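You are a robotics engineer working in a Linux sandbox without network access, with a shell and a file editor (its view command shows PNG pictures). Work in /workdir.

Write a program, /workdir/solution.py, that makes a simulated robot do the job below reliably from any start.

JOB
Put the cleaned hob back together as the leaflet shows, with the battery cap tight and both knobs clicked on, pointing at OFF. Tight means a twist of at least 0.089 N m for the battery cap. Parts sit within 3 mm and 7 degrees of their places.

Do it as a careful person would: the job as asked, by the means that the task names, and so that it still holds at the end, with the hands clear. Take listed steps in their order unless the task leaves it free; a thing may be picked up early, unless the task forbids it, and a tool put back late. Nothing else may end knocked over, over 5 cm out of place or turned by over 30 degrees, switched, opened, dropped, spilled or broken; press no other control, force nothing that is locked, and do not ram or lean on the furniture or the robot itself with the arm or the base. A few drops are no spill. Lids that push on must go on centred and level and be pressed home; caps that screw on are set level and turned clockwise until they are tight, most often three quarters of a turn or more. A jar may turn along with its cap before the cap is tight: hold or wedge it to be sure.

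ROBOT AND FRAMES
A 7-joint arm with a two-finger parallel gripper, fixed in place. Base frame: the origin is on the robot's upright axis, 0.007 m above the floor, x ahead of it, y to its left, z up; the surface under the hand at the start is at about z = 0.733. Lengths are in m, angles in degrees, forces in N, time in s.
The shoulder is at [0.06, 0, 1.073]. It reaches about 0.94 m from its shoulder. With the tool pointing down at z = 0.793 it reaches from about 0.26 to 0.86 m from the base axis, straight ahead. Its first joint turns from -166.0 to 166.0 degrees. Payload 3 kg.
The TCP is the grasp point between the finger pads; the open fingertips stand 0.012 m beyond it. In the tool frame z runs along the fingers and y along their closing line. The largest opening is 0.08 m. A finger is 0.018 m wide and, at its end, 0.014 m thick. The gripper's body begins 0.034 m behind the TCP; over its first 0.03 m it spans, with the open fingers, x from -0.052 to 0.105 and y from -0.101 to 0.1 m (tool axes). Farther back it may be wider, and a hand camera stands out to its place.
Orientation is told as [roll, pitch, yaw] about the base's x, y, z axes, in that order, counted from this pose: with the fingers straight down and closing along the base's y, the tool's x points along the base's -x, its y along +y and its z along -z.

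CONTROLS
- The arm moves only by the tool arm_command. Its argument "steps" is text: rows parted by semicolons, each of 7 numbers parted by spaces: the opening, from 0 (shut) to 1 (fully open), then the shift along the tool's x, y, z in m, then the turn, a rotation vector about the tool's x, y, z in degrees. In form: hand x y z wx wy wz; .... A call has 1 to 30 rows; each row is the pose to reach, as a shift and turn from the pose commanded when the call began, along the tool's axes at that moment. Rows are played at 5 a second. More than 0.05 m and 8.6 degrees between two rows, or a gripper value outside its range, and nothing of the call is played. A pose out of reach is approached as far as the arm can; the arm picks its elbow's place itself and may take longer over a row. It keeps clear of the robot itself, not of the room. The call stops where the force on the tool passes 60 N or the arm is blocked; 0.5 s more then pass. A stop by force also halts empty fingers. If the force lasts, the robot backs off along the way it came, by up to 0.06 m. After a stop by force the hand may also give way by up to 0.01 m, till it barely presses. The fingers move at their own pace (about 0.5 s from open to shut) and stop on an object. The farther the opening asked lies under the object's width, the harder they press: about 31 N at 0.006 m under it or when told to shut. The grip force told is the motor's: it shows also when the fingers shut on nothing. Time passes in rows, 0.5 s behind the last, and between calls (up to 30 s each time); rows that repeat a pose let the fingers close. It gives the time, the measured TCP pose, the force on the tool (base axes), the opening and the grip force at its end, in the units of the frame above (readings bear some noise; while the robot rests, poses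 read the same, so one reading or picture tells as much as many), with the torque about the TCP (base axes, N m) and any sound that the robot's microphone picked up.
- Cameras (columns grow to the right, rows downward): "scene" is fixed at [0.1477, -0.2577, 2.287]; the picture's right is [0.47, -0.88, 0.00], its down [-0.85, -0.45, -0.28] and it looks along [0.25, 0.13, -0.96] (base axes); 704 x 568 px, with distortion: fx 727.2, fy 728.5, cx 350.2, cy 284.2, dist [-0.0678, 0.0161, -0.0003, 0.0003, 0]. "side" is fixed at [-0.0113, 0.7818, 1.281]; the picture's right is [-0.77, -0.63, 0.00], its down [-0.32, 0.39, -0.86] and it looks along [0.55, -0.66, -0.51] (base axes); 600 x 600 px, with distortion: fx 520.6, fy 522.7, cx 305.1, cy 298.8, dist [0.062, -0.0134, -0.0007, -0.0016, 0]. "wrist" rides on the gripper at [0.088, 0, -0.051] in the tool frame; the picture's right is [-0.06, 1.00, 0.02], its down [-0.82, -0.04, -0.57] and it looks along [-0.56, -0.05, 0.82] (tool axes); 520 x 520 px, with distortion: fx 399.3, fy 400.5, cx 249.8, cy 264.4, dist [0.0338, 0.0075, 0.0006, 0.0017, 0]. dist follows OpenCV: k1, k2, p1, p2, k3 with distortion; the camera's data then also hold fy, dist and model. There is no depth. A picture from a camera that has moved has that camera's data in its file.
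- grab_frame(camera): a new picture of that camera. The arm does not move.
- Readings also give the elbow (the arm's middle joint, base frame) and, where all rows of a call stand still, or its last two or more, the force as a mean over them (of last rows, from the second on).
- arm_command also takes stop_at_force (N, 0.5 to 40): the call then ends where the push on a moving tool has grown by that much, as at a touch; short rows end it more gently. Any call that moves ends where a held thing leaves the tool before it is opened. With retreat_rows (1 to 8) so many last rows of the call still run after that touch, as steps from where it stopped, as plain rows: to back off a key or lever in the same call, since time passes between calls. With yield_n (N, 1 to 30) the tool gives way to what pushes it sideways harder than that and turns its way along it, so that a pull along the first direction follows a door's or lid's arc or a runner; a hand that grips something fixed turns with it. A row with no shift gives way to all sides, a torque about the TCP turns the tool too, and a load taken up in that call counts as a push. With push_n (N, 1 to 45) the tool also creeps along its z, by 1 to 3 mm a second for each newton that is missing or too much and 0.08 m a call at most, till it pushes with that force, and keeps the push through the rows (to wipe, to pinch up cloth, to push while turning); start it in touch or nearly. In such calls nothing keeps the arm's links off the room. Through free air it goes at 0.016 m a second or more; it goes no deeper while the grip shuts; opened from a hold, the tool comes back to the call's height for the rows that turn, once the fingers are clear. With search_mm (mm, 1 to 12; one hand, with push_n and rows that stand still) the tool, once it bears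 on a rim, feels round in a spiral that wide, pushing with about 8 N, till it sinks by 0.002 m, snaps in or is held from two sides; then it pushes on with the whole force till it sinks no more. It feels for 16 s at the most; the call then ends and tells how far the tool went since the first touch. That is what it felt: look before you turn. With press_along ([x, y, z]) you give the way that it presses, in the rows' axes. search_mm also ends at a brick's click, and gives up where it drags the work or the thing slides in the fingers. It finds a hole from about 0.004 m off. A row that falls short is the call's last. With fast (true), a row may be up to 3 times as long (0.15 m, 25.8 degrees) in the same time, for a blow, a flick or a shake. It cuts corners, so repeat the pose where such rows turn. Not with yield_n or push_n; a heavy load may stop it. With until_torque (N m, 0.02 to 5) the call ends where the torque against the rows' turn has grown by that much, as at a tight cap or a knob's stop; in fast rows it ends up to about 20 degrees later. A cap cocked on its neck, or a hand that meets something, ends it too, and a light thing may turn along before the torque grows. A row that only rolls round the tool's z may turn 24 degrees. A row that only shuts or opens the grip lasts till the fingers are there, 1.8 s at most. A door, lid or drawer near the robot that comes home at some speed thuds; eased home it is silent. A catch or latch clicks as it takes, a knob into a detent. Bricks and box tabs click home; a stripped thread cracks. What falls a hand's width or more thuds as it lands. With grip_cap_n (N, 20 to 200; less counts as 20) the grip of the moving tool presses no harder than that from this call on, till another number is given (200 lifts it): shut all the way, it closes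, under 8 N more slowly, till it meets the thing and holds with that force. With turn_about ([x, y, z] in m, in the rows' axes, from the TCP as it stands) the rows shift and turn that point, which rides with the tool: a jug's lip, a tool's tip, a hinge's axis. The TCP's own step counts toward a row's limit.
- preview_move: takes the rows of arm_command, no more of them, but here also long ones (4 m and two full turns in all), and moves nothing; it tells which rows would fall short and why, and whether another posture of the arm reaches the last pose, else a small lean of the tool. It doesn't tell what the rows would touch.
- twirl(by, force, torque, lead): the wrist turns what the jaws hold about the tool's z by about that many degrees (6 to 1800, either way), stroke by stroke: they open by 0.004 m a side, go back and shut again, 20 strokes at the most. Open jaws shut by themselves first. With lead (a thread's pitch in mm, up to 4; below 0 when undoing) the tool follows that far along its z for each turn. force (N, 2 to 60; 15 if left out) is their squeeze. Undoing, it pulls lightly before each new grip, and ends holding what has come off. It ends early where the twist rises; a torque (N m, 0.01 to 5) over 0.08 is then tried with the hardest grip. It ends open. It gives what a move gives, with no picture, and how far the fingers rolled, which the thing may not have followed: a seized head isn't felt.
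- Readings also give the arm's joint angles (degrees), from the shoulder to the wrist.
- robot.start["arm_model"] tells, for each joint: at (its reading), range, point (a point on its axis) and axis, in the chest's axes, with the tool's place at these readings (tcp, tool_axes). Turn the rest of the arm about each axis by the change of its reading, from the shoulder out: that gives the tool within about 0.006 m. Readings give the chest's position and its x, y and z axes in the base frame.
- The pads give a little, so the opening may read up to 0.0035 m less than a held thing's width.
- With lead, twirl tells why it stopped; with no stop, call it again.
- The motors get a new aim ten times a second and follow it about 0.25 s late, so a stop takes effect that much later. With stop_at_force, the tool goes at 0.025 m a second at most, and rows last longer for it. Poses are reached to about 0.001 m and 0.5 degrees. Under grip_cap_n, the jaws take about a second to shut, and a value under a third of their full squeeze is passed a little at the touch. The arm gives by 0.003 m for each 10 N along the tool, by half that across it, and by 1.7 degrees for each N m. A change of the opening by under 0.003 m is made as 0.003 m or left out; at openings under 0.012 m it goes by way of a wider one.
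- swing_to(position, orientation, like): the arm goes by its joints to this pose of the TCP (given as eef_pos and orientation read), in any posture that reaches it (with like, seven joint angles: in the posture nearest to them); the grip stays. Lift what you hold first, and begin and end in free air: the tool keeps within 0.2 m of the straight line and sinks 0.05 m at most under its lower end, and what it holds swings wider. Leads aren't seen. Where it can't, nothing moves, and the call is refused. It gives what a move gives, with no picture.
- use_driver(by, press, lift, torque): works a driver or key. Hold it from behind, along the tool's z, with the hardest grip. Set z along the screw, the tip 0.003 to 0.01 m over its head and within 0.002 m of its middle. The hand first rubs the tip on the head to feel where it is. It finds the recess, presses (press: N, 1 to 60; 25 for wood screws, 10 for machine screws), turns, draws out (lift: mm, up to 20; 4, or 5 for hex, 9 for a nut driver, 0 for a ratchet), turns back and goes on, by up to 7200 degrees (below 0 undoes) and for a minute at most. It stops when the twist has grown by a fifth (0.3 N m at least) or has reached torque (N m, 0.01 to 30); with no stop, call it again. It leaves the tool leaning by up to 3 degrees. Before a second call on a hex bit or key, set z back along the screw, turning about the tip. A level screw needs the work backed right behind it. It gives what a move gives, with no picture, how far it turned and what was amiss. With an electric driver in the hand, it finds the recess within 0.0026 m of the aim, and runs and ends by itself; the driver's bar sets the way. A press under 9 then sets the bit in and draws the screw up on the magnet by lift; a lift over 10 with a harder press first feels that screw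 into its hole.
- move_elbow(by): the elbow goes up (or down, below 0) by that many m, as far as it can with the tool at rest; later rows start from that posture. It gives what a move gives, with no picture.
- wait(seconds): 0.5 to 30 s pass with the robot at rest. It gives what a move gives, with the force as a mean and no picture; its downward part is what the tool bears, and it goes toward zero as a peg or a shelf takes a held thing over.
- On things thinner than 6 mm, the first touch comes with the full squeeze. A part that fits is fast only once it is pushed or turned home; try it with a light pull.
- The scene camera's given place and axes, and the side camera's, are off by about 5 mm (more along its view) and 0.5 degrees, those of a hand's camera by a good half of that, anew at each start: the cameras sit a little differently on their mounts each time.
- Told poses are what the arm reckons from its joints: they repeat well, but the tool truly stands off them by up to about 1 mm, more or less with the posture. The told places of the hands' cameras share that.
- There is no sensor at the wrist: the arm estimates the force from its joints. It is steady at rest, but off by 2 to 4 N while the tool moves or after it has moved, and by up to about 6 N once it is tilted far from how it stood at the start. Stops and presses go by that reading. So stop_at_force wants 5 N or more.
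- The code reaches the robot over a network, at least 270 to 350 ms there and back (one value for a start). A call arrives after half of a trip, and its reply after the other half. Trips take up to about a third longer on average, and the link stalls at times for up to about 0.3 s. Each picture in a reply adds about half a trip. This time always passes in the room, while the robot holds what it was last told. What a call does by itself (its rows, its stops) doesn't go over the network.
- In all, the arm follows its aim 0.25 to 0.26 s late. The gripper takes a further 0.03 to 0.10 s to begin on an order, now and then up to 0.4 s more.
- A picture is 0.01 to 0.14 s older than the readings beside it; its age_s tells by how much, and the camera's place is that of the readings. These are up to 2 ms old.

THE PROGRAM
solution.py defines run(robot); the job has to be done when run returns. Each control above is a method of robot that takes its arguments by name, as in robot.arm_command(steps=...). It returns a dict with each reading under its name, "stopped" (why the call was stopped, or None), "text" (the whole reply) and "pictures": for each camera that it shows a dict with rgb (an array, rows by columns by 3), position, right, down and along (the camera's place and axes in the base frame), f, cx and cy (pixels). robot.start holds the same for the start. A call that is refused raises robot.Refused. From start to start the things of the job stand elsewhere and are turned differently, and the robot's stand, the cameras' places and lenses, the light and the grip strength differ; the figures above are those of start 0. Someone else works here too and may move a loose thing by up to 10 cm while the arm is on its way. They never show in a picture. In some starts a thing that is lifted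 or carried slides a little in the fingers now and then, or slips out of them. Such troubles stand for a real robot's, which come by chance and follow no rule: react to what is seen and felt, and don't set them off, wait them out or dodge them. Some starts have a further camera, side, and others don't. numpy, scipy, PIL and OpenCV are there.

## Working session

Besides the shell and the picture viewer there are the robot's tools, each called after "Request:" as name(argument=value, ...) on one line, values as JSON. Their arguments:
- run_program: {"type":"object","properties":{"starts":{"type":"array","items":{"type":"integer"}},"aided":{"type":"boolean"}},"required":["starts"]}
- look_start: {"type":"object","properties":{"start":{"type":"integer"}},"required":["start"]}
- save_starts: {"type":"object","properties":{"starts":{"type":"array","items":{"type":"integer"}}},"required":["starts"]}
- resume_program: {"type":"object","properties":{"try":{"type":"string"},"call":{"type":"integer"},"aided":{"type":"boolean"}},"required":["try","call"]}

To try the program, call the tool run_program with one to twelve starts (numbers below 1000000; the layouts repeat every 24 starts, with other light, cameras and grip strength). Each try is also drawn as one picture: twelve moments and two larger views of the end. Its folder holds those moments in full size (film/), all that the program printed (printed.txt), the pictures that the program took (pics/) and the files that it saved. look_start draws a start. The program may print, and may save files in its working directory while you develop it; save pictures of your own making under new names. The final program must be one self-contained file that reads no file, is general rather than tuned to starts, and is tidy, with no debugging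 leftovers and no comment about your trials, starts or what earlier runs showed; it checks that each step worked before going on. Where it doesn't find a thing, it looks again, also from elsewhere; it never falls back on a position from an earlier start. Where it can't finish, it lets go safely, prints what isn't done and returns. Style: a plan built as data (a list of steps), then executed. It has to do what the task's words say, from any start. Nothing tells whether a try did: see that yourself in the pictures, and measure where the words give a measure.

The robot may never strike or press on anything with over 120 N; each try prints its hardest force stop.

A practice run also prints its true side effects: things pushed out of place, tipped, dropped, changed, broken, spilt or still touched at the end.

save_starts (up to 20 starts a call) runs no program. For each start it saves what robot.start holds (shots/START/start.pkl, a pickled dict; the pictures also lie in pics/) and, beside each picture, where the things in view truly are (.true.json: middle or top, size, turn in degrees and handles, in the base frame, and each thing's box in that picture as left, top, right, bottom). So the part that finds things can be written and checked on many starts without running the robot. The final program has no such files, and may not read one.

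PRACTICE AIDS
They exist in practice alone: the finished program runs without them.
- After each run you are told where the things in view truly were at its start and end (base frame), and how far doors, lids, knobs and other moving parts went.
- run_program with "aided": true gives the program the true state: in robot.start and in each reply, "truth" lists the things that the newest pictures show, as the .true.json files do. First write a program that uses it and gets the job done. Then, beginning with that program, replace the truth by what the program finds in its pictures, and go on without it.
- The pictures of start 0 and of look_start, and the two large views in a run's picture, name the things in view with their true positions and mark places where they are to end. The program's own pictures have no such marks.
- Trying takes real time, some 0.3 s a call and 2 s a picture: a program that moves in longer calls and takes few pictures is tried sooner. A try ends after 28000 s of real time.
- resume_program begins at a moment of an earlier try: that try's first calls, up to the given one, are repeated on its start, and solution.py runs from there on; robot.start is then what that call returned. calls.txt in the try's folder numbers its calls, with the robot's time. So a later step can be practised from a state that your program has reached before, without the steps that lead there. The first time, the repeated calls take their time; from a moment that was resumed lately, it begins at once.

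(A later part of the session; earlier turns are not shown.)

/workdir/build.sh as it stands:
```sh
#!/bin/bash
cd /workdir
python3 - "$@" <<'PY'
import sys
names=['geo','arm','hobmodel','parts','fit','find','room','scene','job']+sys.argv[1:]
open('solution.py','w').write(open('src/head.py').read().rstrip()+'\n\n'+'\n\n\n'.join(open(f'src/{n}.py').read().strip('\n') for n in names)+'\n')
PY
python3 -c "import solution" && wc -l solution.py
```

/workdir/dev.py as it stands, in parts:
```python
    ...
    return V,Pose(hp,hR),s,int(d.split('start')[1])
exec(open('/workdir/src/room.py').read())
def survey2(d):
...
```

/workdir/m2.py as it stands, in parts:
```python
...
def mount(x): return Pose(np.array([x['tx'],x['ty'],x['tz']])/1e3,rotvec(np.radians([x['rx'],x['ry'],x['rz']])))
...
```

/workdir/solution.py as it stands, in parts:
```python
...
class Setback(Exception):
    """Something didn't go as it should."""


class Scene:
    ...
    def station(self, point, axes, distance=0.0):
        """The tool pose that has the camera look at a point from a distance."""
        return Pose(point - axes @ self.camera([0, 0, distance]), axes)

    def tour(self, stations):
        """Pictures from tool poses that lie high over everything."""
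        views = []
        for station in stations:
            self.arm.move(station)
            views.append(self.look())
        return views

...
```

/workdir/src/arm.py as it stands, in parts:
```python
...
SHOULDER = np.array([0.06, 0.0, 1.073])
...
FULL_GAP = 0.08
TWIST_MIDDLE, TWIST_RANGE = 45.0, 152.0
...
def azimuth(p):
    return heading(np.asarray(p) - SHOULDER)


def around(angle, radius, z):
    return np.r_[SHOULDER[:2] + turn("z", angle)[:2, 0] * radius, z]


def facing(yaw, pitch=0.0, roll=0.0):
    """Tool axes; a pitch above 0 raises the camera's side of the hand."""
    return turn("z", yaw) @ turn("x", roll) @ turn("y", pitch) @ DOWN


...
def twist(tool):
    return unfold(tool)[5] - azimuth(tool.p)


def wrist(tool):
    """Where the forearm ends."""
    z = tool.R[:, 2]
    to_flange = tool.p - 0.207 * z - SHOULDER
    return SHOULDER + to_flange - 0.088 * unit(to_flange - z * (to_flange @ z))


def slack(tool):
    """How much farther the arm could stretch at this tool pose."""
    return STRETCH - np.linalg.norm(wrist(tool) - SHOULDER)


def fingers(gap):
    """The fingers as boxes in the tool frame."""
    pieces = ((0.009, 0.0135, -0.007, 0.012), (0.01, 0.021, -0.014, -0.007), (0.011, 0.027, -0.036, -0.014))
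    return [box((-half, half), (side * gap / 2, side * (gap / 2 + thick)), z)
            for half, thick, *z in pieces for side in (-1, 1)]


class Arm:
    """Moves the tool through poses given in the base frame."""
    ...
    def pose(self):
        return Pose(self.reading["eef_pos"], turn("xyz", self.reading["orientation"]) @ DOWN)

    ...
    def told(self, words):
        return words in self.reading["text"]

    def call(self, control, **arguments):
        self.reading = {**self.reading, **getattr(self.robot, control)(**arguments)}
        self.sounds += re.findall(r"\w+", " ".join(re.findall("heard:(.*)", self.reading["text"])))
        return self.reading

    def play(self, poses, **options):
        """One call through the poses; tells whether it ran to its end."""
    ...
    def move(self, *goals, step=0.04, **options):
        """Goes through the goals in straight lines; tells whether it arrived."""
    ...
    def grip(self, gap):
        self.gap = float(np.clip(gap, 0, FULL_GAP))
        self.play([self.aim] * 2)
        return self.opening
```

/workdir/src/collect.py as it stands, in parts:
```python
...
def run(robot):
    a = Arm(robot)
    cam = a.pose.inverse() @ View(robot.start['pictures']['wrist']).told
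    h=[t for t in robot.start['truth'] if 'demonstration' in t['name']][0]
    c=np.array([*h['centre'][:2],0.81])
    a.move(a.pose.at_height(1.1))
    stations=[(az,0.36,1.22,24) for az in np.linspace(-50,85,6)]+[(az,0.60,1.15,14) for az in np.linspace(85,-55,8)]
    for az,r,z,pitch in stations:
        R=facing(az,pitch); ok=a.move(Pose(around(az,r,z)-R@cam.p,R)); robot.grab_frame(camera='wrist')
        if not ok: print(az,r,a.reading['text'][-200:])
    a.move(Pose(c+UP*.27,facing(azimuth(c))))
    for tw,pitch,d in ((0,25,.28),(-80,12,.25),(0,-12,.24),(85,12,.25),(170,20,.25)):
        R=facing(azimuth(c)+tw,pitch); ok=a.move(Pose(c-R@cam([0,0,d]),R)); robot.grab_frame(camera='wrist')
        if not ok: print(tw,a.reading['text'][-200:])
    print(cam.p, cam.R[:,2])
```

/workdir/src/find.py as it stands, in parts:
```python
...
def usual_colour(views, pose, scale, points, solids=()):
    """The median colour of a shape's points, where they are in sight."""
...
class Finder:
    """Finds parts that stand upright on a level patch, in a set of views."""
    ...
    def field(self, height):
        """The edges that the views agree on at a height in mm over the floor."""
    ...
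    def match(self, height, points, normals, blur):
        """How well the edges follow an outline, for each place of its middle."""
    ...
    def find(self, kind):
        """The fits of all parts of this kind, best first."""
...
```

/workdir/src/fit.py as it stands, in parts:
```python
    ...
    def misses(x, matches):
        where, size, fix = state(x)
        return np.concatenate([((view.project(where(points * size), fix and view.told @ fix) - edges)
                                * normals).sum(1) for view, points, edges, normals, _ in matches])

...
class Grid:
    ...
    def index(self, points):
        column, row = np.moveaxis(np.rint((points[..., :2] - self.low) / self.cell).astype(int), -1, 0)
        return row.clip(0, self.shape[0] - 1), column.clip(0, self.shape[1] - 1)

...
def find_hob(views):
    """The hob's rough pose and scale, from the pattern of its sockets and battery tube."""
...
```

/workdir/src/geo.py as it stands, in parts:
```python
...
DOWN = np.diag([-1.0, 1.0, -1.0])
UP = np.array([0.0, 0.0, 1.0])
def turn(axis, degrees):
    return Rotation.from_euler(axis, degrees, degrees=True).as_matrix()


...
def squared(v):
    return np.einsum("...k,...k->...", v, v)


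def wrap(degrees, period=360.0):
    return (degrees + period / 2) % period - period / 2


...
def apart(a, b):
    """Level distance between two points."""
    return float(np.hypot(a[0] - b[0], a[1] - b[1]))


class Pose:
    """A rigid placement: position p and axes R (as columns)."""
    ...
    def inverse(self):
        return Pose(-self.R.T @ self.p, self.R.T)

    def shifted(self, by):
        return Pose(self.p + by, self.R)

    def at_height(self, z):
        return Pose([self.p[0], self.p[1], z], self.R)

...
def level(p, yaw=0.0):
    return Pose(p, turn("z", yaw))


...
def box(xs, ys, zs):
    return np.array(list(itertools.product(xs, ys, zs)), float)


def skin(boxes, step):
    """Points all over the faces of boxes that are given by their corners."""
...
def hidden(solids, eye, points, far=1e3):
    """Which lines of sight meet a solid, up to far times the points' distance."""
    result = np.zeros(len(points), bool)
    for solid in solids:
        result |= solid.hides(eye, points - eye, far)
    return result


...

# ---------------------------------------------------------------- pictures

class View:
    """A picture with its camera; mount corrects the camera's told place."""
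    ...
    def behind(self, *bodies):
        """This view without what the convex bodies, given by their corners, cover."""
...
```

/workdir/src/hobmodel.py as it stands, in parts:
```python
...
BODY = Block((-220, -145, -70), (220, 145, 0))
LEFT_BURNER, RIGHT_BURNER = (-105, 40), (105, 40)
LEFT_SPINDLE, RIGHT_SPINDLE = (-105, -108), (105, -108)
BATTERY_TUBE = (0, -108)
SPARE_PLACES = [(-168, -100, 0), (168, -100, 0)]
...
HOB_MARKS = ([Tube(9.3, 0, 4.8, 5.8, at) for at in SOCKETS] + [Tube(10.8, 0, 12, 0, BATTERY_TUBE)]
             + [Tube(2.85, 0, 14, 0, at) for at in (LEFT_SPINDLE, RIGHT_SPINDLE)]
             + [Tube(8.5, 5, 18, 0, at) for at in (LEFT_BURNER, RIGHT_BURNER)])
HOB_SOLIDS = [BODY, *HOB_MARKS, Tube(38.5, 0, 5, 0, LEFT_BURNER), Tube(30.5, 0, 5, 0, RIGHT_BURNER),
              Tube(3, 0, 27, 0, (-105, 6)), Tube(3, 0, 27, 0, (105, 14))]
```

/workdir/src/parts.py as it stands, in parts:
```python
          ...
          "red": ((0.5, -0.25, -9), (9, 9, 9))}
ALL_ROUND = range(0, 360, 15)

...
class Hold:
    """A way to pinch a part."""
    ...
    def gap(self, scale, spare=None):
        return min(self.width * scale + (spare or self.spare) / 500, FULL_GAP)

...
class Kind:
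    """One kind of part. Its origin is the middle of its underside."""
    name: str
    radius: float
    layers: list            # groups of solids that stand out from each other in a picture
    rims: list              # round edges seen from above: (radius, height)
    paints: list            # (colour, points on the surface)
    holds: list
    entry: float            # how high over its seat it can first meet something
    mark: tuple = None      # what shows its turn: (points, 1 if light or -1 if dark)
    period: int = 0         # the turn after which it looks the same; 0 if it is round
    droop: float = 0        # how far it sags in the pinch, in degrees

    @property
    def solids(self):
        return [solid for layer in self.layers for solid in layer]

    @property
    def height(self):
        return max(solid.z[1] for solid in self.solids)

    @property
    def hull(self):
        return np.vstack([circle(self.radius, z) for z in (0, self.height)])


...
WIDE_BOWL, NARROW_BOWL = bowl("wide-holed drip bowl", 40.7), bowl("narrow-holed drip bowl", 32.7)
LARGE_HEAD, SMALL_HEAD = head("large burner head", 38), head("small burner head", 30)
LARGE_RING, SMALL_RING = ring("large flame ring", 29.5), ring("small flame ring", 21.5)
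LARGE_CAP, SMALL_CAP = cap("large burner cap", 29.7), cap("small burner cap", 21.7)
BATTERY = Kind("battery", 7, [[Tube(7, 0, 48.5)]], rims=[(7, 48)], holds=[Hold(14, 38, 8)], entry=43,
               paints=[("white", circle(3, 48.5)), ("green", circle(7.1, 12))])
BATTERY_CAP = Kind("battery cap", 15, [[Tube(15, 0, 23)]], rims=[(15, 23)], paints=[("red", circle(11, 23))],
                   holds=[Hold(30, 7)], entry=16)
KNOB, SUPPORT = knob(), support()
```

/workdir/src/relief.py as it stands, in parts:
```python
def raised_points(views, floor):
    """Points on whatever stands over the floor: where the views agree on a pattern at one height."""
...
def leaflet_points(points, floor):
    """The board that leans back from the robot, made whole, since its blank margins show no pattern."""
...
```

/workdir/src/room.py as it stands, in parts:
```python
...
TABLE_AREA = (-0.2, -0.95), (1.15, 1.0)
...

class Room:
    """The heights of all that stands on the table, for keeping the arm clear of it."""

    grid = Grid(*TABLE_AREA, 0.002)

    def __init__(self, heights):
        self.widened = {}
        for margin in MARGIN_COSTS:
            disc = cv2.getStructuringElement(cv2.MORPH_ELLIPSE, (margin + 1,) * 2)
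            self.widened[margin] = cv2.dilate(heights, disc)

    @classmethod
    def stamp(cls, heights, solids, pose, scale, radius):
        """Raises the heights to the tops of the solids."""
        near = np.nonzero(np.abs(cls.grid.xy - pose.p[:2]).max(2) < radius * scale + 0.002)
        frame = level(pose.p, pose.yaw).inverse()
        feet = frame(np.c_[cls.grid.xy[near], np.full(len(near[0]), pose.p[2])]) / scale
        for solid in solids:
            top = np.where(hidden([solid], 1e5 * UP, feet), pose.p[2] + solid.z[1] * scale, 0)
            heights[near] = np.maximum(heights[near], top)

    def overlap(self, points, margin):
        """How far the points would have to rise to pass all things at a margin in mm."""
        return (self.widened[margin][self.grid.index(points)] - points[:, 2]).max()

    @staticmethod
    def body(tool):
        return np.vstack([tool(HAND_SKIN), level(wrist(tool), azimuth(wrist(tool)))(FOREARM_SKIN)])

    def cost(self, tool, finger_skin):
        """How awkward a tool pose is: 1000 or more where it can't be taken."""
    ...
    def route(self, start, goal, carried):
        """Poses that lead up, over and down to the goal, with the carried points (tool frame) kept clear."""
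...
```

```bash
cd /workdir && python3 - <<'EOF'
s=open('/workdir/src/arm.py').read()
s+='''
    def swing(self, goal):
        """Goes by the joints, through free air, into the posture with the elbow on top."""
        self.call("swing_to", position=goal.p.tolist(),
                  orientation=Rotation.from_matrix(goal.R @ DOWN).as_euler("xyz", degrees=True).tolist(),
                  like=[azimuth(wrist(goal)), 10, 0, 110, 0, 50, float(-twist(goal))])
        self.aim = self.pose
'''
s=s.replace("        return self.opening\n\n    def swing","        return self.opening\n\n    def swing")
open('/workdir/src/arm.py','w').write(s)

s=open('/workdir/src/room.py').read()
a=s.index("    @classmethod\n    def stamp"); b=s.index("    def overlap")
s=s[:a]+'''    @classmethod
    def stamp(cls, heights, solids, pose, scale, radius):
        """Raises the heights to the tops of the solids."""
        rows, columns = cls.grid.index(pose.p + np.array([[-1], [1]]) * (radius * scale + 0.004))
        window = np.s_[rows[0]:rows[1], columns[0]:columns[1]]
        xy = cls.grid.xy[window].reshape(-1, 2)
        feet = level(pose.p, pose.yaw).inverse()(np.c_[xy, np.full(len(xy), pose.p[2])]) / scale
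        for solid in solids:
            under = hidden([solid], 1e5 * UP, feet).reshape(heights[window].shape)
            heights[window] = np.maximum(heights[window], under * (pose.p[2] + solid.z[1] * scale))

'''+s[b:]
s=s.replace('''

class Room:''','\n\n'+open('/workdir/src/relief.py').read().strip('\n')+'''


class Room:''')
open('/workdir/src/room.py','w').write(s)

s=open('/workdir/src/parts.py').read()
s=s.replace("ALL_ROUND = range(0, 360, 15)","ALL_ROUND = range(0, 360, 5)")
s=s.replace('''in degrees

    @property''','''in degrees
    sink: float = 0         # how far it slides into its seat by itself, where the fingers can't follow

    @property''').replace("holds=[Hold(14, 38, 8)], entry=43,","holds=[Hold(14, 38, 8)], entry=37, sink=6,")
open('/workdir/src/parts.py','w').write(s)
EOF
rm src/relief.py
cat > src/scene.py <<'EOF'
# ---------------------------------------------------------------- what the robot knows

FREE_HEIGHT = 1.11
WITH_MOUNT = [15, 15, 15, 0, 0, 3, 4, 4, 4, 6, 0.5, 0.5, 0.5]


class Setback(Exception):
    """Something didn't go as it should."""


@dataclasses.dataclass(eq=False)
class Part:
    kind: Kind
    pose: Pose
    seat: Pose = None       # its place in the hob's frame, once it is there
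    misses: list = dataclasses.field(default_factory=list)      # tool poses at which taking it failed


class Scene:
    """Looks with the wrist camera, and keeps where the hob, the parts and all else are."""

    def __init__(self, arm, kinds):
        self.arm, self.wanted = arm, collections.Counter(kinds)
        self.mount, self.parts, self.hob = Pose(), [], None
        self.camera = arm.pose.inverse() @ self.look().told

    def look(self):
        view = View(self.arm.call("grab_frame", camera="wrist")["pictures"]["wrist"], self.mount)
        return view.behind(*map(self.arm.pose, fingers(self.arm.opening)))

    def station(self, point, axes, distance=0.0):
        """The tool pose that has the camera look at a point from a distance."""
        return Pose(point - axes @ self.camera([0, 0, distance]), axes)

    def near_stations(self, shift=0):
        return [self.station(around(a, 0.36, 1.22), facing(a, 24)) for a in np.linspace(-50, 85, 6) + shift]

    def far_stations(self, shift=0):
        return [self.station(around(a, 0.77, 1.22), facing(a + 180, 38))
                for a in azimuth(self.hob.p) + np.linspace(-60, 60, 13) + shift]

    def rise(self):
        """Takes the hand straight up into free air, drawing it in where it reaches far."""
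        here = self.arm.aim
        if here.p[2] < FREE_HEIGHT - 0.005:
            inner = Pose(around(azimuth(here.p), min(apart(here.p, SHOULDER), 0.62), FREE_HEIGHT), here.R)
            self.arm.move(here.at_height(max(here.p[2], 0.95)), inner)

    def tour(self, stations):
        """Pictures from tool poses that lie high over everything."""
        self.arm.gap = FULL_GAP
        self.rise()
        views = []
        for station in stations:
            self.arm.swing(station)
            views.append(self.look())
        return views

    def survey(self, shift):
        """Finds the hob, calibrates the camera on it, then finds the parts and what else stands about."""
        views = self.tour(self.near_stations(shift))
        rough = find_hob(views)
        if not rough:
            raise Setback("the hob is not in sight")
        close, middle = [], rough[0].p
        self.arm.swing(Pose(middle, facing(azimuth(middle))).at_height(FREE_HEIGHT))
        for turned, pitch, distance in ((0, 25, 0.28), (-80, 12, 0.25), (0, -12, 0.24), (85, 12, 0.25), (170, 20, 0.25)):
            self.arm.move(self.station(middle, facing(azimuth(middle) + turned, pitch), distance))
            close.append(self.look())
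        found = fit(close, [HOB_MARKS], *rough, WITH_MOUNT, search=25, mount=self.mount)
        found = fit(close + views, [HOB_MARKS], found.pose, found.scale, WITH_MOUNT, mount=found.mount)
        if found.support < 0.7:
            raise Setback("the hob can't be made out")
        self.hob, self.scale, self.mount = found.pose, found.scale, found.mount
        self.plate, self.table = (self.hob.p[2] + z * self.scale for z in BODY.z[::-1])
        self.white = usual_colour(close, self.hob, self.scale, box(range(-200, 201, 50), (-130, -70, 0, 90), (0,)))
        views += self.tour(self.far_stations(shift))
        self.add_missing(views, *TABLE_AREA, self.table)
        self.map_the_rest(self.around_hob(views))

    def around_hob(self, views):
        return [view.behind(self.hob(box(*BODY.corners.T) * self.scale)) for view in views]

    def map_the_rest(self, views):
        points = raised_points(views, self.table)
        for part in self.parts:
            points = points[squared(points[:, :2] - part.pose.p[:2]) > ((part.kind.radius + 15) * self.scale) ** 2]
        points = np.vstack([points, leaflet_points(points, self.table)])
        self.heights = np.full(Room.grid.shape, self.table, np.float32)
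        np.maximum.at(self.heights, Room.grid.index(points), points[:, 2])
        self.heights = cv2.morphologyEx(self.heights, cv2.MORPH_CLOSE, np.ones((7, 7)))

    def room(self, without=None):
        heights = self.heights.copy()
        Room.stamp(heights, HOB_SOLIDS, self.hob, self.scale, 265)
        for part in self.parts:
            if part is not without:
                Room.stamp(heights, part.kind.solids, self.hob @ part.seat if part.seat else part.pose,
                           self.scale, part.kind.radius)
        return Room(heights)

    def missing(self):
        return self.wanted - collections.Counter(part.kind for part in self.parts)

    def add_missing(self, views, low, high, floor):
        """Takes note of the missing parts that the views show standing at this height."""
        finder = Finder(self.around_hob(views) if floor < self.plate else views, low, high, floor, self.scale, self.white)
        found = [(result, kind) for kind in self.missing() for result in finder.find(kind)]
        for result, kind in sorted(found, key=lambda pair: -pair[0].support):
            if self.missing()[kind] and all(apart(part.pose.p, result.pose.p) > 0.015 for part in self.parts
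                                            if part.kind is kind or not part.seat):
                self.parts.append(Part(kind, result.pose))

    def search(self, near=None, shift=0):
        """Looks for missing parts around a point, or everywhere."""
        stations = self.near_stations(shift) + self.far_stations(shift)[::-1]
        area = TABLE_AREA
        if near is not None:
            nearest = sorted(stations, key=lambda tool: apart((tool @ self.camera)([0, 0, 0.48]), near))[:3]
            stations, area = [tool for tool in stations if tool in nearest], (near - 0.25, near + 0.25)
        views = self.tour(stations)
        for floor in (self.table, self.plate):
            self.add_missing(views, *area, floor)

    def lose(self, part):
        self.parts.remove(part)
        self.search(part.pose.p)

    def measure(self, part, views, spread, search=0):
        """Corrects a part's pose by the views; tells whether it is there."""
        spread = [*spread[:5], spread[5] * bool(part.kind.period)]
        results = [fit(views, part.kind.layers, part.pose, self.scale, spread, reach) for reach in {0, search}]
        best = max(results, key=lambda result: result.support)
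        if best.support > 0.45:
            part.pose = best.pose
        return best.support > 0.45

    def track_hob(self, views):
        """Follows the hob, which stands loose; tells whether it is about where it was."""
        marks = [mark for mark in HOB_MARKS
                 if all(apart(mark.at * self.scale, part.seat.p) > 0.005 for part in self.parts if part.seat)]
        found = fit(views, [marks], self.hob.at_height(self.plate), self.scale, [1.5, 1.5, 0.7, 0, 0, 0.3])
        if found.points > 60 and found.support > 0.55:
            self.hob = found.pose
        return found.points <= 60 or found.support > 0.55
EOF
cat > src/job.py <<'EOF'
# ---------------------------------------------------------------- handling the parts

PITCHES = (0, 5, -5, 10, -10, 15, 20, 25, 30, 35, 40, 45, 50)
HOVER = 0.09
TOUCH = 7
NUDGES = [(0, 0), (0, 0), (1.2, 0), (-1.2, 0), (0, 1.2), (0, -1.2), (2.2, 0), (-2.2, 0)]
TIGHT = 0.15
HARDEST_PUSH = 48

Way = collections.namedtuple("Way", "cost hold grasp place")


class Fitter:
    """Carries out the steps of the plan."""

    def __init__(self, robot, kinds):
        self.arm = Arm(robot)
        self.scene = Scene(self.arm, kinds)
        self.placed = {}

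    def go(self, *goals, **options):
        if not self.arm.move(*goals, **options):
            raise Setback(f"the arm stopped: {self.arm.reading['stopped'] or 'out of reach'}")

    def approach(self, goal):
        """Takes the empty hand to a pose over a part."""
        self.arm.gap = FULL_GAP
        self.scene.rise()
        self.arm.swing(Pose(around(azimuth(goal.p), np.clip(apart(goal.p, SHOULDER), 0.45, 0.62), FREE_HEIGHT), goal.R))
        self.go(*self.scene.room().route(self.arm.aim, goal, np.vstack(fingers(FULL_GAP))))

    def choose(self, part, places):
        """The easiest way to take a part to one of the places: (extra cost, pose in the hob's frame)."""
        scene, kind, room = self.scene, part.kind, self.scene.room(part)
        best = Way(1000, None, None, None)
        for pitch, hold in itertools.product(PITCHES, kind.holds):
            base = hold.cost + 0.6 * abs(pitch)
            if base >= best.cost or hold.width * scene.scale > FULL_GAP - 0.002:
                continue
            taking, leaving = (skin(fingers(hold.gap(scene.scale, spare)), 0.003) for spare in (hold.spare, 3))
            grasps = {yaw: hold.tool(scene.scale, yaw, pitch) for yaw in hold.yaws}
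            arrivals = {}
            for yaw, grasp in grasps.items():
                tool = part.pose @ grasp
                cost = base + room.cost(tool, taking) + 40 * sum(np.trace(tool.R.T @ miss.R) > 2.8 for miss in part.misses)
                for (extra, place), turned in itertools.product(places, range(0, 360, kind.period or 15)):
                    if cost + extra < best.cost:
                        key, turned_place = (place, (yaw + turned) % 360), place @ level((0, 0, 0), turned)
                        if key not in arrivals:
                            arrivals[key] = room.cost(scene.hob @ turned_place @ grasp, leaving)
                        if cost + extra + arrivals[key] < best.cost:
                            best = Way(cost + extra + arrivals[key], hold, grasp, turned_place)
        if best.hold is None:
            raise Setback(f"the hand can't get at the {kind.name}")
        return best

    def pinch(self, part, hold, grasp):
        """Looks closely at a part, lowers the fingers around it and shuts them."""
        arm, scene, kind = self.arm, self.scene, part.kind
        expected = part.pose
        self.approach((part.pose @ grasp).shifted(HOVER * UP))
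        views = [scene.look()]
        if not scene.measure(part, views, [5, 5, 0, 0, 0, 4], search=20):
            scene.lose(part)
            raise Setback(f"the {kind.name} is no longer where it was")
        if apart(expected.p, part.pose.p) > 0.006:
            raise Setback(f"the {kind.name} has shifted")
        arm.grip(hold.gap(scene.scale))
        clear = ((kind.height - hold.tips) * scene.scale + 0.008) * UP
        self.go((part.pose @ grasp).shifted(clear + 0.012 * UP), step=0.01, stop_at_force=TOUCH + 2)
        if not scene.measure(part, views + [scene.look()], [2, 2, 0.7, 0, 0, 3]):
            scene.lose(part)
            raise Setback(f"the {kind.name} is no longer where it was")
        tool = part.pose @ grasp
        part.misses.append(tool)
        self.go(tool.shifted(clear), step=0.005)
        self.go(tool, step=0.0025, stop_at_force=TOUCH)
        if not -0.004 < arm.grip(0) - hold.width * scene.scale < 0.004 or arm.opening < 0.0008:
            raise Setback(f"the fingers missed the {kind.name}")
        part.misses.pop()

    def let_go(self, hold):
        self.arm.grip(max(hold.gap(self.scene.scale, 3), 0.014))
        self.arm.move(self.arm.aim.shifted(0.025 * UP), step=0.006)
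        self.arm.move(self.arm.aim.shifted((HOVER - 0.025) * UP))

    def in_hand(self, part, held, view):
        """The part's pose in the tool frame, corrected if the view shows that it has slid."""
        view = copy.copy(view)
        view.pose = self.scene.camera @ self.scene.mount
        sag = 4 if part.kind.droop else 0
        found = max((fit([view], part.kind.layers, held, self.scene.scale, [4, sag / 4, 4, sag, 6, 0], reach)
                     for reach in (0, 30)), key=lambda result: result.support)
        change = held.inverse() @ found.pose
        slid = np.linalg.norm(change.p) > 0.0012 or change.tilt > 2
        return found.pose if slid and found.support > 0.45 else held

    def carry(self, part, way):
        """Lifts the pinched part, takes it to its place and lowers it there."""
        arm, scene, kind = self.arm, self.scene, part.kind
        held = arm.pose.inverse() @ part.pose
        held.p[1] = way.grasp.inverse().p[1]
        pads = Pose((0, 0, 0.008))
        held = pads @ Pose(R=turn("x", kind.droop * np.sign(held.p[1]))) @ pads.inverse() @ held
        entry = (kind.entry * scene.scale + 0.003) * UP
        hull = kind.hull * scene.scale
        self.go(arm.aim.shifted(0.02 * UP), step=0.007)
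        over = (scene.hob @ way.place @ way.grasp).shifted(entry + 0.035 * UP)
        self.go(*scene.room(part).route(arm.aim, over, np.vstack([held(hull), *fingers(arm.opening)])), step=0.025)
        for nudge in NUDGES:
            view = scene.look()
            held = self.in_hand(part, held, view)
            if not scene.track_hob([view if kind is SUPPORT else view.behind((arm.pose @ held)(hull))]):
                raise Setback("the hob has moved")
            resting = held
            if kind.droop:
                sag = Rotation.align_vectors(way.grasp.R[2], held.R[:, 2])[0].as_matrix()
                resting = pads @ Pose(R=sag) @ pads.inverse() @ held
            goal = scene.hob @ way.place @ resting.inverse()
            goal = goal.shifted(turn("z", goal.yaw) @ [*nudge, 0] / 1000)
            self.go(goal.shifted(entry), step=0.01)
            arm.move(goal, step=0.0025, stop_at_force=TOUCH)
            if arm.pose.p[2] - goal.p[2] < 0.0028:
                return
            self.go(goal.shifted(entry + 0.035 * UP), step=0.01)
        raise Setback(f"the {kind.name} doesn't go into its seat")

    def inspect(self, part, place):
        """Looks at a part from two sides; tells whether it sits at a place in the hob's frame."""
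        arm, scene = self.arm, self.scene
        arm.grip(FULL_GAP)
        views = [scene.look()]
        turned = twist(arm.aim) + (75 if twist(arm.aim) < TWIST_MIDDLE else -75)
        part.pose = scene.hob @ place
        side = scene.station(part.pose.p, facing(azimuth(part.pose.p) + turned), 0.17 + part.kind.radius / 1000)
        self.go(*scene.room().route(arm.aim, side.at_height(max(side.p[2], scene.plate + 0.1)), np.vstack(fingers(FULL_GAP))))
        views.append(scene.look())
        scene.track_hob(views)
        if not scene.measure(part, views, [3, 3, 3, 4, 4, 4], search=20):
            scene.lose(part)
            return False
        off = (scene.hob @ place).inverse() @ part.pose
        return (np.hypot(*off.p[:2]) < 0.0024 and abs(off.p[2]) < 0.002 and off.tilt < 4
                and abs(wrap(off.yaw, part.kind.period or 1)) < 4)

    def survey(self, step, attempt):
        self.scene.survey(shift=7 * attempt)

    def seat(self, step, attempt):
        scene, kind = self.scene, step.kind
        seat = Pose(np.array([*step.at, step.height]) * scene.scale)
        if all(part.seat for part in scene.parts if part.kind is kind):
            scene.search(shift=3 * attempt)
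        loose = [part for part in scene.parts if part.kind is kind and not part.seat]
        if not loose:
            raise Setback(f"the {kind.name} is not in sight")
        part = min(loose, key=lambda part: apart(part.pose.p, (scene.hob @ seat).p))
        places = [(0, seat.shifted(kind.sink * scene.scale * UP))]
        if kind.radius < 40 and part.pose.p[2] < scene.plate - 0.04:
            places += [(25, Pose(np.array(place) * scene.scale, turn("z", yaw))) for place in SPARE_PLACES
                       for yaw in range(0, kind.period or 1, 45)]
        way = self.choose(part, places)
        self.pinch(part, way.hold, way.grasp)
        self.carry(part, way)
        self.let_go(way.hold)
        if not self.inspect(part, way.place.shifted(-kind.sink * scene.scale * UP)):
            raise Setback(f"the {kind.name} doesn't sit right")
        if apart(way.place.p, seat.p) > 0.01:
            return self.seat(step, attempt)
        part.seat = way.place.at_height(seat.p[2])
        self.placed[kind, step.at] = part

    def tighten(self, step, attempt):
        arm, part = self.arm, self.placed[step.kind, step.at]
        hold = part.kind.holds[0]
        part.pose = level(part.pose.p)
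        self.pinch(part, hold, hold.tool(self.scene.scale, azimuth(part.pose.p) + 150, 0))
        arm.play([arm.aim] * 2 + [arm.aim @ level((0, 0, 0), 12 * k) for k in range(1, 19)], push_n=5, until_torque=TIGHT)
        arm.call("twirl", by=1080, force=20, torque=TIGHT, lead=2.2)
        arm.aim, tight = arm.pose, arm.told("rose to the torque")
        self.let_go(hold)
        if not (self.inspect(part, part.seat.at_height(step.height * self.scene.scale)) and tight):
            raise Setback("the battery cap is not tight")

    def press(self, step, attempt):
        arm, scene, part = self.arm, self.scene, self.placed[step.kind, step.at]
        hold = part.kind.holds[0]
        part.pose = scene.hob @ part.seat
        grasp = min((hold.tool(scene.scale, yaw, 0) for yaw in hold.yaws),
                    key=lambda grasp: abs(twist(part.pose @ grasp) - TWIST_MIDDLE))
        self.pinch(part, hold, grasp)
        start, rest, heard = arm.aim, arm.force, len(arm.sounds)
        push = np.zeros(3)
        while "snap" not in arm.sounds[heard:] and push[2] < HARDEST_PUSH and start.p[2] - arm.aim.p[2] < 0.025:
            arm.play([arm.aim.shifted([push[0] / 1e4, push[1] / 1e4, -0.0015])] * 2)
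            push = arm.force - rest
        arm.move(arm.pose.shifted(-0.001 * UP), step=0.003)
        self.let_go(hold)
        if not (self.inspect(part, part.seat.at_height(step.height * scene.scale)) and "snap" in arm.sounds[heard:]):
            raise Setback("the knob has not clicked on")


# ---------------------------------------------------------------- the plan

Step = collections.namedtuple("Step", "action kind at height", defaults=(None, None, 0))

PLAN = [
    Step("survey"),
    Step("seat", WIDE_BOWL, LEFT_BURNER, 0), Step("seat", NARROW_BOWL, RIGHT_BURNER, 0),
    Step("seat", LARGE_HEAD, LEFT_BURNER, 5), Step("seat", SMALL_HEAD, RIGHT_BURNER, 5),
    Step("seat", LARGE_RING, LEFT_BURNER, 19), Step("seat", SMALL_RING, RIGHT_BURNER, 19),
    Step("seat", LARGE_CAP, LEFT_BURNER, 22.7), Step("seat", SMALL_CAP, RIGHT_BURNER, 22.7),
    Step("seat", BATTERY, BATTERY_TUBE, -30),
    Step("seat", BATTERY_CAP, BATTERY_TUBE, 6.3), Step("tighten", BATTERY_CAP, BATTERY_TUBE, 2),
    Step("seat", KNOB, LEFT_SPINDLE, 3.3), Step("press", KNOB, LEFT_SPINDLE, 2),
    Step("seat", KNOB, RIGHT_SPINDLE, 3.3), Step("press", KNOB, RIGHT_SPINDLE, 2),
    Step("seat", SUPPORT, LEFT_BURNER, 0), Step("seat", SUPPORT, RIGHT_BURNER, 0),
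]
ATTEMPTS = 3


def run(robot):
    fitter = Fitter(robot, [step.kind for step in PLAN if step.action == "seat"])
    for step in PLAN:
        for attempt in range(ATTEMPTS):
            try:
                getattr(fitter, step.action)(step, attempt)
                break
            except Setback as setback:
                print(setback)
                if fitter.arm.gap == 0 and fitter.arm.opening > 0.001:
                    return
                fitter.arm.move(fitter.arm.aim.shifted(0.05 * UP))
        else:
            break
    fitter.scene.rise()
EOF
cat > src/dbg.py <<'EOF'
import time as _time, pickle as _pk
np.set_printoptions(precision=1, suppress=True, linewidth=200)
_L = {'f': None, 'n': 0, 'depth': 0}
def _log(*a):
    if _L['f'] is None: _L['f'] = open('log.txt', 'w')
    print(f"[{_L['n']}]", *a, file=_L['f'], flush=True)
def _rel(a, b):
    d = a.inverse() @ b
    return f"{d.p*1e3} {Rotation.from_matrix(d.R).as_rotvec(degrees=True)}"
_call = Arm.call
def _c(self, control, **k):
    _L['n'] += 1
    r = _call(self, control, **k)
    t = r['text']
    extra = [l for l in t.split('\n') if not re.match(r'(t|eef_pos|orientation|contact_force|moment|opening|grasp_force|joint angles|elbow|chest \w+|joints allow.*|mean.*):|taken', l)]
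    if control != 'grab_frame':
        _log('   .', control, {a: b for a, b in k.items() if a not in ('steps', 'position', 'orientation', 'like')} or '', r['t'], r['eef_pos'], r['orientation'], 'F', r['contact_force'], 'M', r['moment'][2], 'o', r['opening'], 'J', [round(x) for x in r['joint angles']])
    if extra: _log('  !', extra)
    return r
Arm.call = _c
_fit = fit
def fit(views, layers, pose, scale, spread, search=0, mount=None):
    r = _fit(views, layers, pose, scale, spread, search, mount)
    if _L['depth']: _log('  fit', _L['depth'], len(views), 'search', search, 'd', (r.pose.p - pose.p) * 1e3, Rotation.from_matrix(r.pose.R @ pose.R.T).as_rotvec(degrees=True), 'sup %.2f n %d' % (r.support, r.points))
    return r
def _wrap(cls, name, after=None, fits=False):
    f = getattr(cls, name)
    def g(self, *a, **k):
        old = _L['depth']; _L['depth'] = name if fits else 0; t = _time.process_time()
        try:
            r = f(self, *a, **k)
        except Setback as e:
            if not getattr(e, 'seen', 0): _log('SETBACK in', name, e); e.seen = 1
            raise
        finally:
            _L['depth'] = old
        if after: after(self, r, _time.process_time() - t, *a)
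        return r
    setattr(cls, name, g)
_wrap(Scene, 'measure', fits=True); _wrap(Scene, 'track_hob', fits=True); _wrap(Fitter, 'in_hand', fits=True)
def _sv(s, r, t, *a):
    _log('SURVEY', s.hob.p * 1e3, round(s.hob.yaw, 2), round(s.scale * 1e3, 4), s.mount.p * 1e3, 'missing', [k.name for k in s.missing()], 'cpu %.0f' % t)
    _pk.dump(dict(hob=(s.hob.p, s.hob.R), scale=s.scale, mount=(s.mount.p, s.mount.R), camera=(s.camera.p, s.camera.R), white=s.white, plate=s.plate, table=s.table, heights=s.heights.astype(np.float16) * 0 + (s.heights - s.table).astype(np.float16), parts=[(p.kind.name, p.pose.p, p.pose.R) for p in s.parts]), open('survey.pkl', 'wb'))
_wrap(Scene, 'survey', _sv)
_wrap(Scene, 'search', lambda s, r, t, *a: _log('SEARCH missing', [k.name for k in s.missing()], s.parts[-1].kind.name, s.parts[-1].pose.p * 1e3, 'tilt %.0f' % s.parts[-1].pose.tilt))
def _ch(f, w, t, part, *a):
    a, b = part.pose @ w.grasp, f.scene.hob @ w.place @ w.grasp
    _log('WAY', part.kind.name, part.pose.p * 1e3, 'cost %.0f width %.0f lean %.0f twist %.0f->%.0f slack %.0f cpu %.1f' % (w.cost, w.hold.width, 180 - a.tilt, twist(a), twist(b), slack(a) * 1e3, t), w.place.p / f.scene.scale)
_wrap(Fitter, 'choose', _ch)
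_wrap(Fitter, 'inspect', lambda f, r, t, part, place: _log('INSPECT', part.kind.name, bool(r), _rel(f.scene.hob @ Pose(place.p), part.pose @ Pose(R=place.R.T))))
for _n in ('pinch', 'carry', 'seat', 'tighten', 'press'): _wrap(Fitter, _n)
EOF
./build.sh dbg
```

```text
1313 solution.py
```

Request:
run_program(starts=[0])

```text
start 0: the program ran to its end; ended at 471 s after 234 calls; force stops 0; side effects: hob cap large is still touched; picture: runs/015_start0/film.png
truly, at the start (base frame, m): demonstration hob middle [0.466, -0.042, 0.779], turned -80.0 degrees; wide-holed drip bowl middle [0.595, 0.273, 0.74], turned -55.0 degrees; large burner head middle [0.803, 0.366, 0.742], turned 24.0 degrees; large flame ring middle [0.594, 0.41, 0.739], turned 96.0 degrees; large burner cap middle [0.667, -0.604, 0.74], turned 71.0 degrees; pan support middle [0.364, 0.266, 0.761], turned -87.0 degrees; narrow-holed drip bowl middle [0.594, -0.41, 0.74], turned -70.0 degrees; small burner head middle [0.758, -0.34, 0.742], turned 58.0 degrees; small flame ring middle [0.708, 0.136, 0.739], turned 131.0 degrees; small burner cap middle [0.761, -0.406, 0.74], turned -43.0 degrees; pan support middle [0.392, -0.379, 0.761], turned -87.0 degrees; spark battery middle [0.375, -0.53, 0.757], turned 95.0 degrees; gas knob middle [0.308, 0.47, 0.746], turned -35.0 degrees; gas knob middle [0.495, 0.45, 0.746], turned -23.0 degrees; battery cap middle [0.489, -0.537, 0.745], turned 7.0 degrees
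truly, at the end (base frame, m): demonstration hob middle [0.466, -0.042, 0.779], turned -80.0 degrees; wide-holed drip bowl middle [0.486, 0.061, 0.806], turned -78.0 degrees; large burner head middle [0.486, 0.062, 0.814], turned -80.0 degrees; large flame ring middle [0.486, 0.063, 0.824], turned 31.0 degrees; large burner cap middle [0.487, 0.066, 0.872], turned 5.0 degrees; pan support middle [0.364, 0.266, 0.761], turned -87.0 degrees; narrow-holed drip bowl middle [0.521, -0.132, 0.806], turned -50.0 degrees; small burner head middle [0.519, -0.134, 0.814], turned -80.0 degrees; small flame ring middle [0.519, -0.134, 0.824], turned 111.0 degrees; small burner cap middle [0.761, -0.406, 0.74], turned -43.0 degrees; pan support middle [0.392, -0.379, 0.761], turned -87.0 degrees; spark battery middle [0.375, -0.53, 0.757], turned 95.0 degrees; gas knob middle [0.308, 0.47, 0.746], turned -35.0 degrees; gas knob middle [0.495, 0.45, 0.746], turned -23.0 degrees; battery cap middle [0.489, -0.537, 0.745], turned 7.0 degrees; hob leaflet middle [0.904, -0.007, 0.863], turned -90.0 degrees
the large burner cap doesn't go into its seat
```

```bash
cd /workdir; ls runs/015_start0; grep -v '    \. ' runs/015_start0/log.txt | cut -c1-170 | sed 's/  */ /g'
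```

```text
calls.txt
film
film.png
log.txt
pics
printed.txt
solution.py
survey.pkl
[52] SURVEY [466.1 -41.8 799.8] -79.86 0.9434 [ 0. 2.8 -7.7] missing [] cpu 21
[52] WAY wide-holed drip bowl [593.8 274.2 733.8] cost 0 width 4 lean 14 twist 43->43 slack 118 cpu 0.4 [-105. 40. 0.]
[55] fit measure 1 search 0 d [ 0.8 -0.5 0. ] [0. 0. 0.] sup 0.76 n 250
[55] fit measure 1 search 20 d [ 0.8 -0.5 0. ] [0. 0. 0.] sup 0.76 n 250
[58] fit measure 2 search 0 d [-0.3 -0.1 0.3] [0. 0. 0.] sup 0.72 n 426
[65] fit in_hand 1 search 0 d [-2.6 -1.1 -1.8] [ 0.6 -0. -0. ] sup 0.78 n 167
[65] fit in_hand 1 search 30 d [-2.6 -1.1 -1.8] [ 0.6 -0. 0. ] sup 0.78 n 167
[65] fit track_hob 1 search 0 d [-0.2 -0.4 0.5] [ 0. 0. -0.1] sup 0.91 n 132
[67] ! ["stopped in row 21: the force on the tool changed by as much as was asked; the commanded pose now lies on the row's line, as far along as the tool got"]
[74] fit track_hob 2 search 0 d [ 0.3 0.1 -0. ] [0. 0. 0.] sup 0.93 n 662
[74] fit measure 2 search 0 d [ 0.2 1.5 -0.4] [-1.6 -0.5 -0. ] sup 0.65 n 518
[74] fit measure 2 search 20 d [ 0.1 1.5 -0.4] [-1.6 -0.5 0. ] sup 0.65 n 518
[74] INSPECT wide-holed drip bowl True [-1.4 0.1 0.1] [ 0.2 -1.6 -0. ]
[74] WAY narrow-holed drip bowl [ 593.9 -408.7 733.8] cost 0 width 4 lean 14 twist 42->47 slack 48 cpu 0.4 [105. 40. 0.]
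[78] fit measure 1 search 0 d [-0.1 -0.4 0. ] [0. 0. 0.] sup 0.88 n 250
[78] fit measure 1 search 20 d [-0.1 -0.4 0. ] [0. 0. 0.] sup 0.88 n 250
[81] fit measure 2 search 0 d [-0.1 -0.1 0.2] [0. 0. 0.] sup 0.82 n 442
[87] fit in_hand 1 search 0 d [-5. -1.7 -2.2] [0.8 0.3 0. ] sup 0.79 n 173
[87] fit in_hand 1 search 30 d [-5. -1.7 -2.2] [0.8 0.3 0. ] sup 0.79 n 173
[87] fit track_hob 1 search 0 d [-0.1 0.3 0.3] [0. 0. 0.] sup 0.97 n 64
[89] ! ["stopped in row 21: the force on the tool changed by as much as was asked; the commanded pose now lies on the row's line, as far along as the tool got"]
[96] fit track_hob 2 search 0 d [-0. 0.1 -0.1] [ 0. 0. -0.] sup 0.96 n 641
[96] fit measure 2 search 0 d [ 0.9 1.1 -0.2] [-0.4 0.3 -0. ] sup 0.63 n 506
[96] fit measure 2 search 20 d [ 0.9 1.1 -0.2] [-0.4 0.3 0. ] sup 0.63 n 506
[96] INSPECT narrow-holed drip bowl True [-0.9 1.1 0.2] [-0.3 -0.3 0. ]
[96] WAY large burner head [801.4 368.1 733.8] cost 27 width 76 lean 25 twist 132->47 slack 16 cpu 0.5 [-105. 40. 5.]
[100] fit measure 1 search 0 d [ 0.7 -0.5 0. ] [0. 0. 0.1] sup 0.60 n 363
[100] fit measure 1 search 20 d [ 0.7 -0.5 0. ] [0. 0. 0.2] sup 0.60 n 363
[103] fit measure 2 search 0 d [ 0.2 -0.7 0.4] [0. 0. 0.2] sup 0.55 n 724
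[110] fit in_hand 1 search 0 d [0.4 0. 0.9] [-0. 2.9 0. ] sup 0.21 n 315
[110] fit in_hand 1 search 30 d [ 2.6 0. -2.1] [0. 0.9 0. ] sup 0.17 n 307
[110] fit track_hob 1 search 0 d [-0.1 -0.1 -0.1] [0. 0. 0.1] sup 0.95 n 148
[112] ! ["stopped in row 10: the force on the tool changed by as much as was asked; the commanded pose now lies on the row's line, as far along as the tool got"]
[120] fit track_hob 2 search 0 d [0. 0.1 0.1] [ 0. 0. -0.] sup 0.95 n 684
[120] fit measure 2 search 0 d [0.4 0.7 1.3] [ 0.4 -0.7 -0.6] sup 0.65 n 722
[120] fit measure 2 search 20 d [0.4 0.7 1.3] [ 0.4 -0.6 -0.7] sup 0.65 n 722
[120] INSPECT large burner head True [-0.6 0.4 1.1] [ 0.7 0.2 -0.6]
[120] WAY small burner head [ 758.1 -338.6 733.8] cost 4 width 60 lean 0 twist 114->-34 slack 21 cpu 0.4 [105. 40. 5.]
[124] fit measure 1 search 0 d [-0.1 -1.1 0. ] [ 0. 0. -0.3] sup 0.53 n 329
[124] fit measure 1 search 20 d [-0.1 -1.1 0. ] [ 0. 0. -0.3] sup 0.53 n 329
[127] fit measure 2 search 0 d [-0.1 -0.1 -0. ] [0. 0. 0.2] sup 0.46 n 632
[134] fit in_hand 1 search 0 d [-0.1 0. 0.4] [ 0. -1.3 0. ] sup 0.26 n 242
[134] fit in_hand 1 search 30 d [-4.3 0. 3.8] [-0. -5.2 -0. ] sup 0.27 n 258
[134] fit track_hob 1 search 0 d [-0. 0.2 0.4] [ 0. 0. -0.] sup 0.92 n 61
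[143] fit track_hob 2 search 0 d [-0.1 -0.5 -0. ] [0. 0. 0.] sup 0.93 n 453
[143] fit measure 2 search 0 d [0.5 0.3 0.3] [-0.5 -1.2 -0.2] sup 0.52 n 656
[143] fit measure 2 search 20 d [0.5 0.3 0.3] [-0.5 -1.2 -0.2] sup 0.52 n 656
[143] INSPECT small burner head True [-0.7 0.8 0.7] [ 1.1 -0.7 -0.2]
[143] WAY large flame ring [592.2 410.7 733.8] cost 3 width 59 lean 0 twist 42->7 slack 123 cpu 0.5 [-105. 40. 19.]
[147] fit measure 1 search 0 d [ 0.7 -0.5 0. ] [0. 0. 0.] sup 0.90 n 657
[147] fit measure 1 search 20 d [ 0.7 -0.5 0. ] [0. 0. 0.] sup 0.90 n 657
[150] fit measure 2 search 0 d [-0.1 -0.3 0.6] [0. 0. 0.] sup 0.90 n 1241
[157] fit in_hand 1 search 0 d [-2.1 0. 1.5] [-0. -1.2 0. ] sup 0.49 n 391
[157] fit in_hand 1 search 30 d [-2.1 0. 1.5] [ 0. -1.2 0. ] sup 0.49 n 391
[157] fit track_hob 1 search 0 d [-0.1 0.3 0.4] [ 0. 0. -0.2] sup 0.86 n 121
[166] fit track_hob 2 search 0 d [ 0.2 -0.4 0.2] [0. 0. 0.2] sup 0.94 n 577
[166] fit measure 2 search 0 d [-1.5 0.7 0.6] [ 0.7 -0.4 0. ] sup 0.79 n 1289
[166] fit measure 2 search 20 d [-1.5 0.7 0.6] [ 0.7 -0.4 -0. ] sup 0.79 n 1289
[166] INSPECT large flame ring True [-1.3 -1.2 0.8] [ 0.5 0.6 -0.2]
[166] WAY small flame ring [707. 136.8 733.8] cost 3 width 43 lean 0 twist 38->46 slack 134 cpu 0.5 [105. 40. 19.]
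[170] fit measure 1 search 0 d [ 0.5 -0.4 0. ] [0. 0. 0.] sup 0.82 n 472
[170] fit measure 1 search 20 d [ 0.5 -0.4 0. ] [0. 0. 0.] sup 0.82 n 472
[173] fit measure 2 search 0 d [-0.3 -0. 0.4] [0. 0. 0.] sup 0.82 n 882
[180] fit in_hand 1 search 0 d [-2. 0. 1.3] [ 0. -0.9 -0. ] sup 0.45 n 271
[180] fit in_hand 1 search 30 d [-2. 0. 1.3] [ 0. -0.9 -0. ] sup 0.45 n 271
[180] fit track_hob 1 search 0 d [-0.2 -0.1 0.1] [0. 0. 0.1] sup 0.88 n 73
[189] fit track_hob 2 search 0 d [ 0.2 0.4 -0.3] [ 0. 0. -0.] sup 0.96 n 431
[189] fit measure 2 search 0 d [-0.8 -0.4 0.5] [-0.6 -0.7 -0. ] sup 0.77 n 924
[189] fit measure 2 search 20 d [-0.8 -0.4 0.5] [-0.6 -0.6 -0. ] sup 0.77 n 923
[189] INSPECT small flame ring True [ 0.6 -1. 0.8] [ 0.5 -0.7 0. ]
[189] WAY large burner cap [ 667.9 -602.8 733.8] cost 19 width 59 lean 30 twist 160->42 slack 15 cpu 0.4 [-105. 40. 22.7]
[193] fit measure 1 search 0 d [-0. -1.7 0. ] [0. 0. 0.] sup 1.00 n 131
[193] fit measure 1 search 20 d [-0. -1.7 0. ] [0. 0. 0.] sup 1.00 n 131
[196] fit measure 2 search 0 d [-0.5 0.2 -0.5] [0. 0. 0.] sup 0.97 n 261
[203] fit in_hand 1 search 0 d [ 3.1 0. -1.6] [0. 4.3 0. ] sup 0.53 n 100
[203] fit in_hand 1 search 30 d [ 3.1 0. -1.6] [-0. 4.3 0. ] sup 0.53 n 100
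[203] fit track_hob 1 search 0 d [-0.2 0.3 -0.2] [0. 0. 0.] sup 0.97 n 258
[205] ! ["stopped in row 3: the force on the tool changed by as much as was asked; the commanded pose now lies on the row's line, as far along as the tool got"]
[207] fit in_hand 1 search 0 d [-0.4 0. -0.1] [-0. -2. -0.] sup 0.52 n 100
[207] fit in_hand 1 search 30 d [-0.4 0. -0.1] [-0. -2. 0.] sup 0.52 n 100
[207] fit track_hob 1 search 0 d [ 0.3 -0.2 -0.1] [0. 0. 0.] sup 0.94 n 225
[209] ! ["stopped in row 5: the force on the tool changed by as much as was asked; the commanded pose now lies on the row's line, as far along as the tool got"]
[211] fit in_hand 1 search 0 d [0.7 0. 0.3] [-0. 3.7 0. ] sup 0.49 n 99
[211] fit in_hand 1 search 30 d [0.7 0. 0.3] [ 0. 3.7 -0. ] sup 0.49 n 99
[211] fit track_hob 1 search 0 d [-0. 0. -0.2] [0. 0. 0.] sup 0.96 n 245
[213] ! ["stopped in row 5: the force on the tool changed by as much as was asked; the commanded pose now lies on the row's line, as far along as the tool got"]
[215] fit in_hand 1 search 0 d [0.6 0. 0.3] [-0. 3.2 0. ] sup 0.54 n 98
[215] fit in_hand 1 search 30 d [0.6 0. 0.3] [0. 3.2 0. ] sup 0.54 n 98
[215] fit track_hob 1 search 0 d [-0.2 -0.1 -0.1] [0. 0. 0.] sup 0.94 n 209
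[217] ! ["stopped in row 4: the force on the tool changed by as much as was asked; the commanded pose now lies on the row's line, as far along as the tool got"]
[219] fit in_hand 1 search 0 d [-0.2 0. -0.2] [ 0. -1.8 -0. ] sup 0.45 n 100
[219] fit in_hand 1 search 30 d [-0.2 0. -0.2] [-0. -1.8 -0. ] sup 0.45 n 100
[219] fit track_hob 1 search 0 d [ 0.2 -0.2 -0.1] [ 0. 0. -0.] sup 0.93 n 194
[221] ! ["stopped in row 4: the force on the tool changed by as much as was asked; the commanded pose now lies on the row's line, as far along as the tool got"]
[223] fit in_hand 1 search 0 d [-0.1 0. -0.2] [ 0. -1.3 0. ] sup 0.54 n 99
[223] fit in_hand 1 search 30 d [-0.1 0. -0.2] [-0. -1.3 -0. ] sup 0.54 n 99
[223] fit track_hob 1 search 0 d [-0. 0.2 -0. ] [ 0. 0. -0.] sup 0.91 n 185
[225] ! ["stopped in row 4: the force on the tool changed by as much as was asked; the commanded pose now lies on the row's line, as far along as the tool got"]
[227] fit in_hand 1 search 0 d [-0. 0. -0.1] [ 0. -0.8 -0. ] sup 0.52 n 99
[227] fit in_hand 1 search 30 d [-0.1 0. -0.1] [ 0. -0.9 -0. ] sup 0.52 n 99
[227] fit track_hob 1 search 0 d [-0.1 -0.2 0. ] [0. 0. 0.] sup 0.94 n 203
[229] ! ["stopped in row 5: the force on the tool changed by as much as was asked; the commanded pose now lies on the row's line, as far along as the tool got"]
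[231] fit in_hand 1 search 0 d [0.5 0. 0.3] [-0. 2.9 0. ] sup 0.57 n 97
[231] fit in_hand 1 search 30 d [ 0.1 0. -3.2] [-0. 3.3 -0. ] sup 0.33 n 89
[231] fit track_hob 1 search 0 d [-0. 0.1 0.1] [0. 0. 0.] sup 0.96 n 191
[233] ! ["stopped in row 4: the force on the tool changed by as much as was asked; the commanded pose now lies on the row's line, as far along as the tool got"]
[234] SETBACK in carry the large burner cap doesn't go into its seat
```

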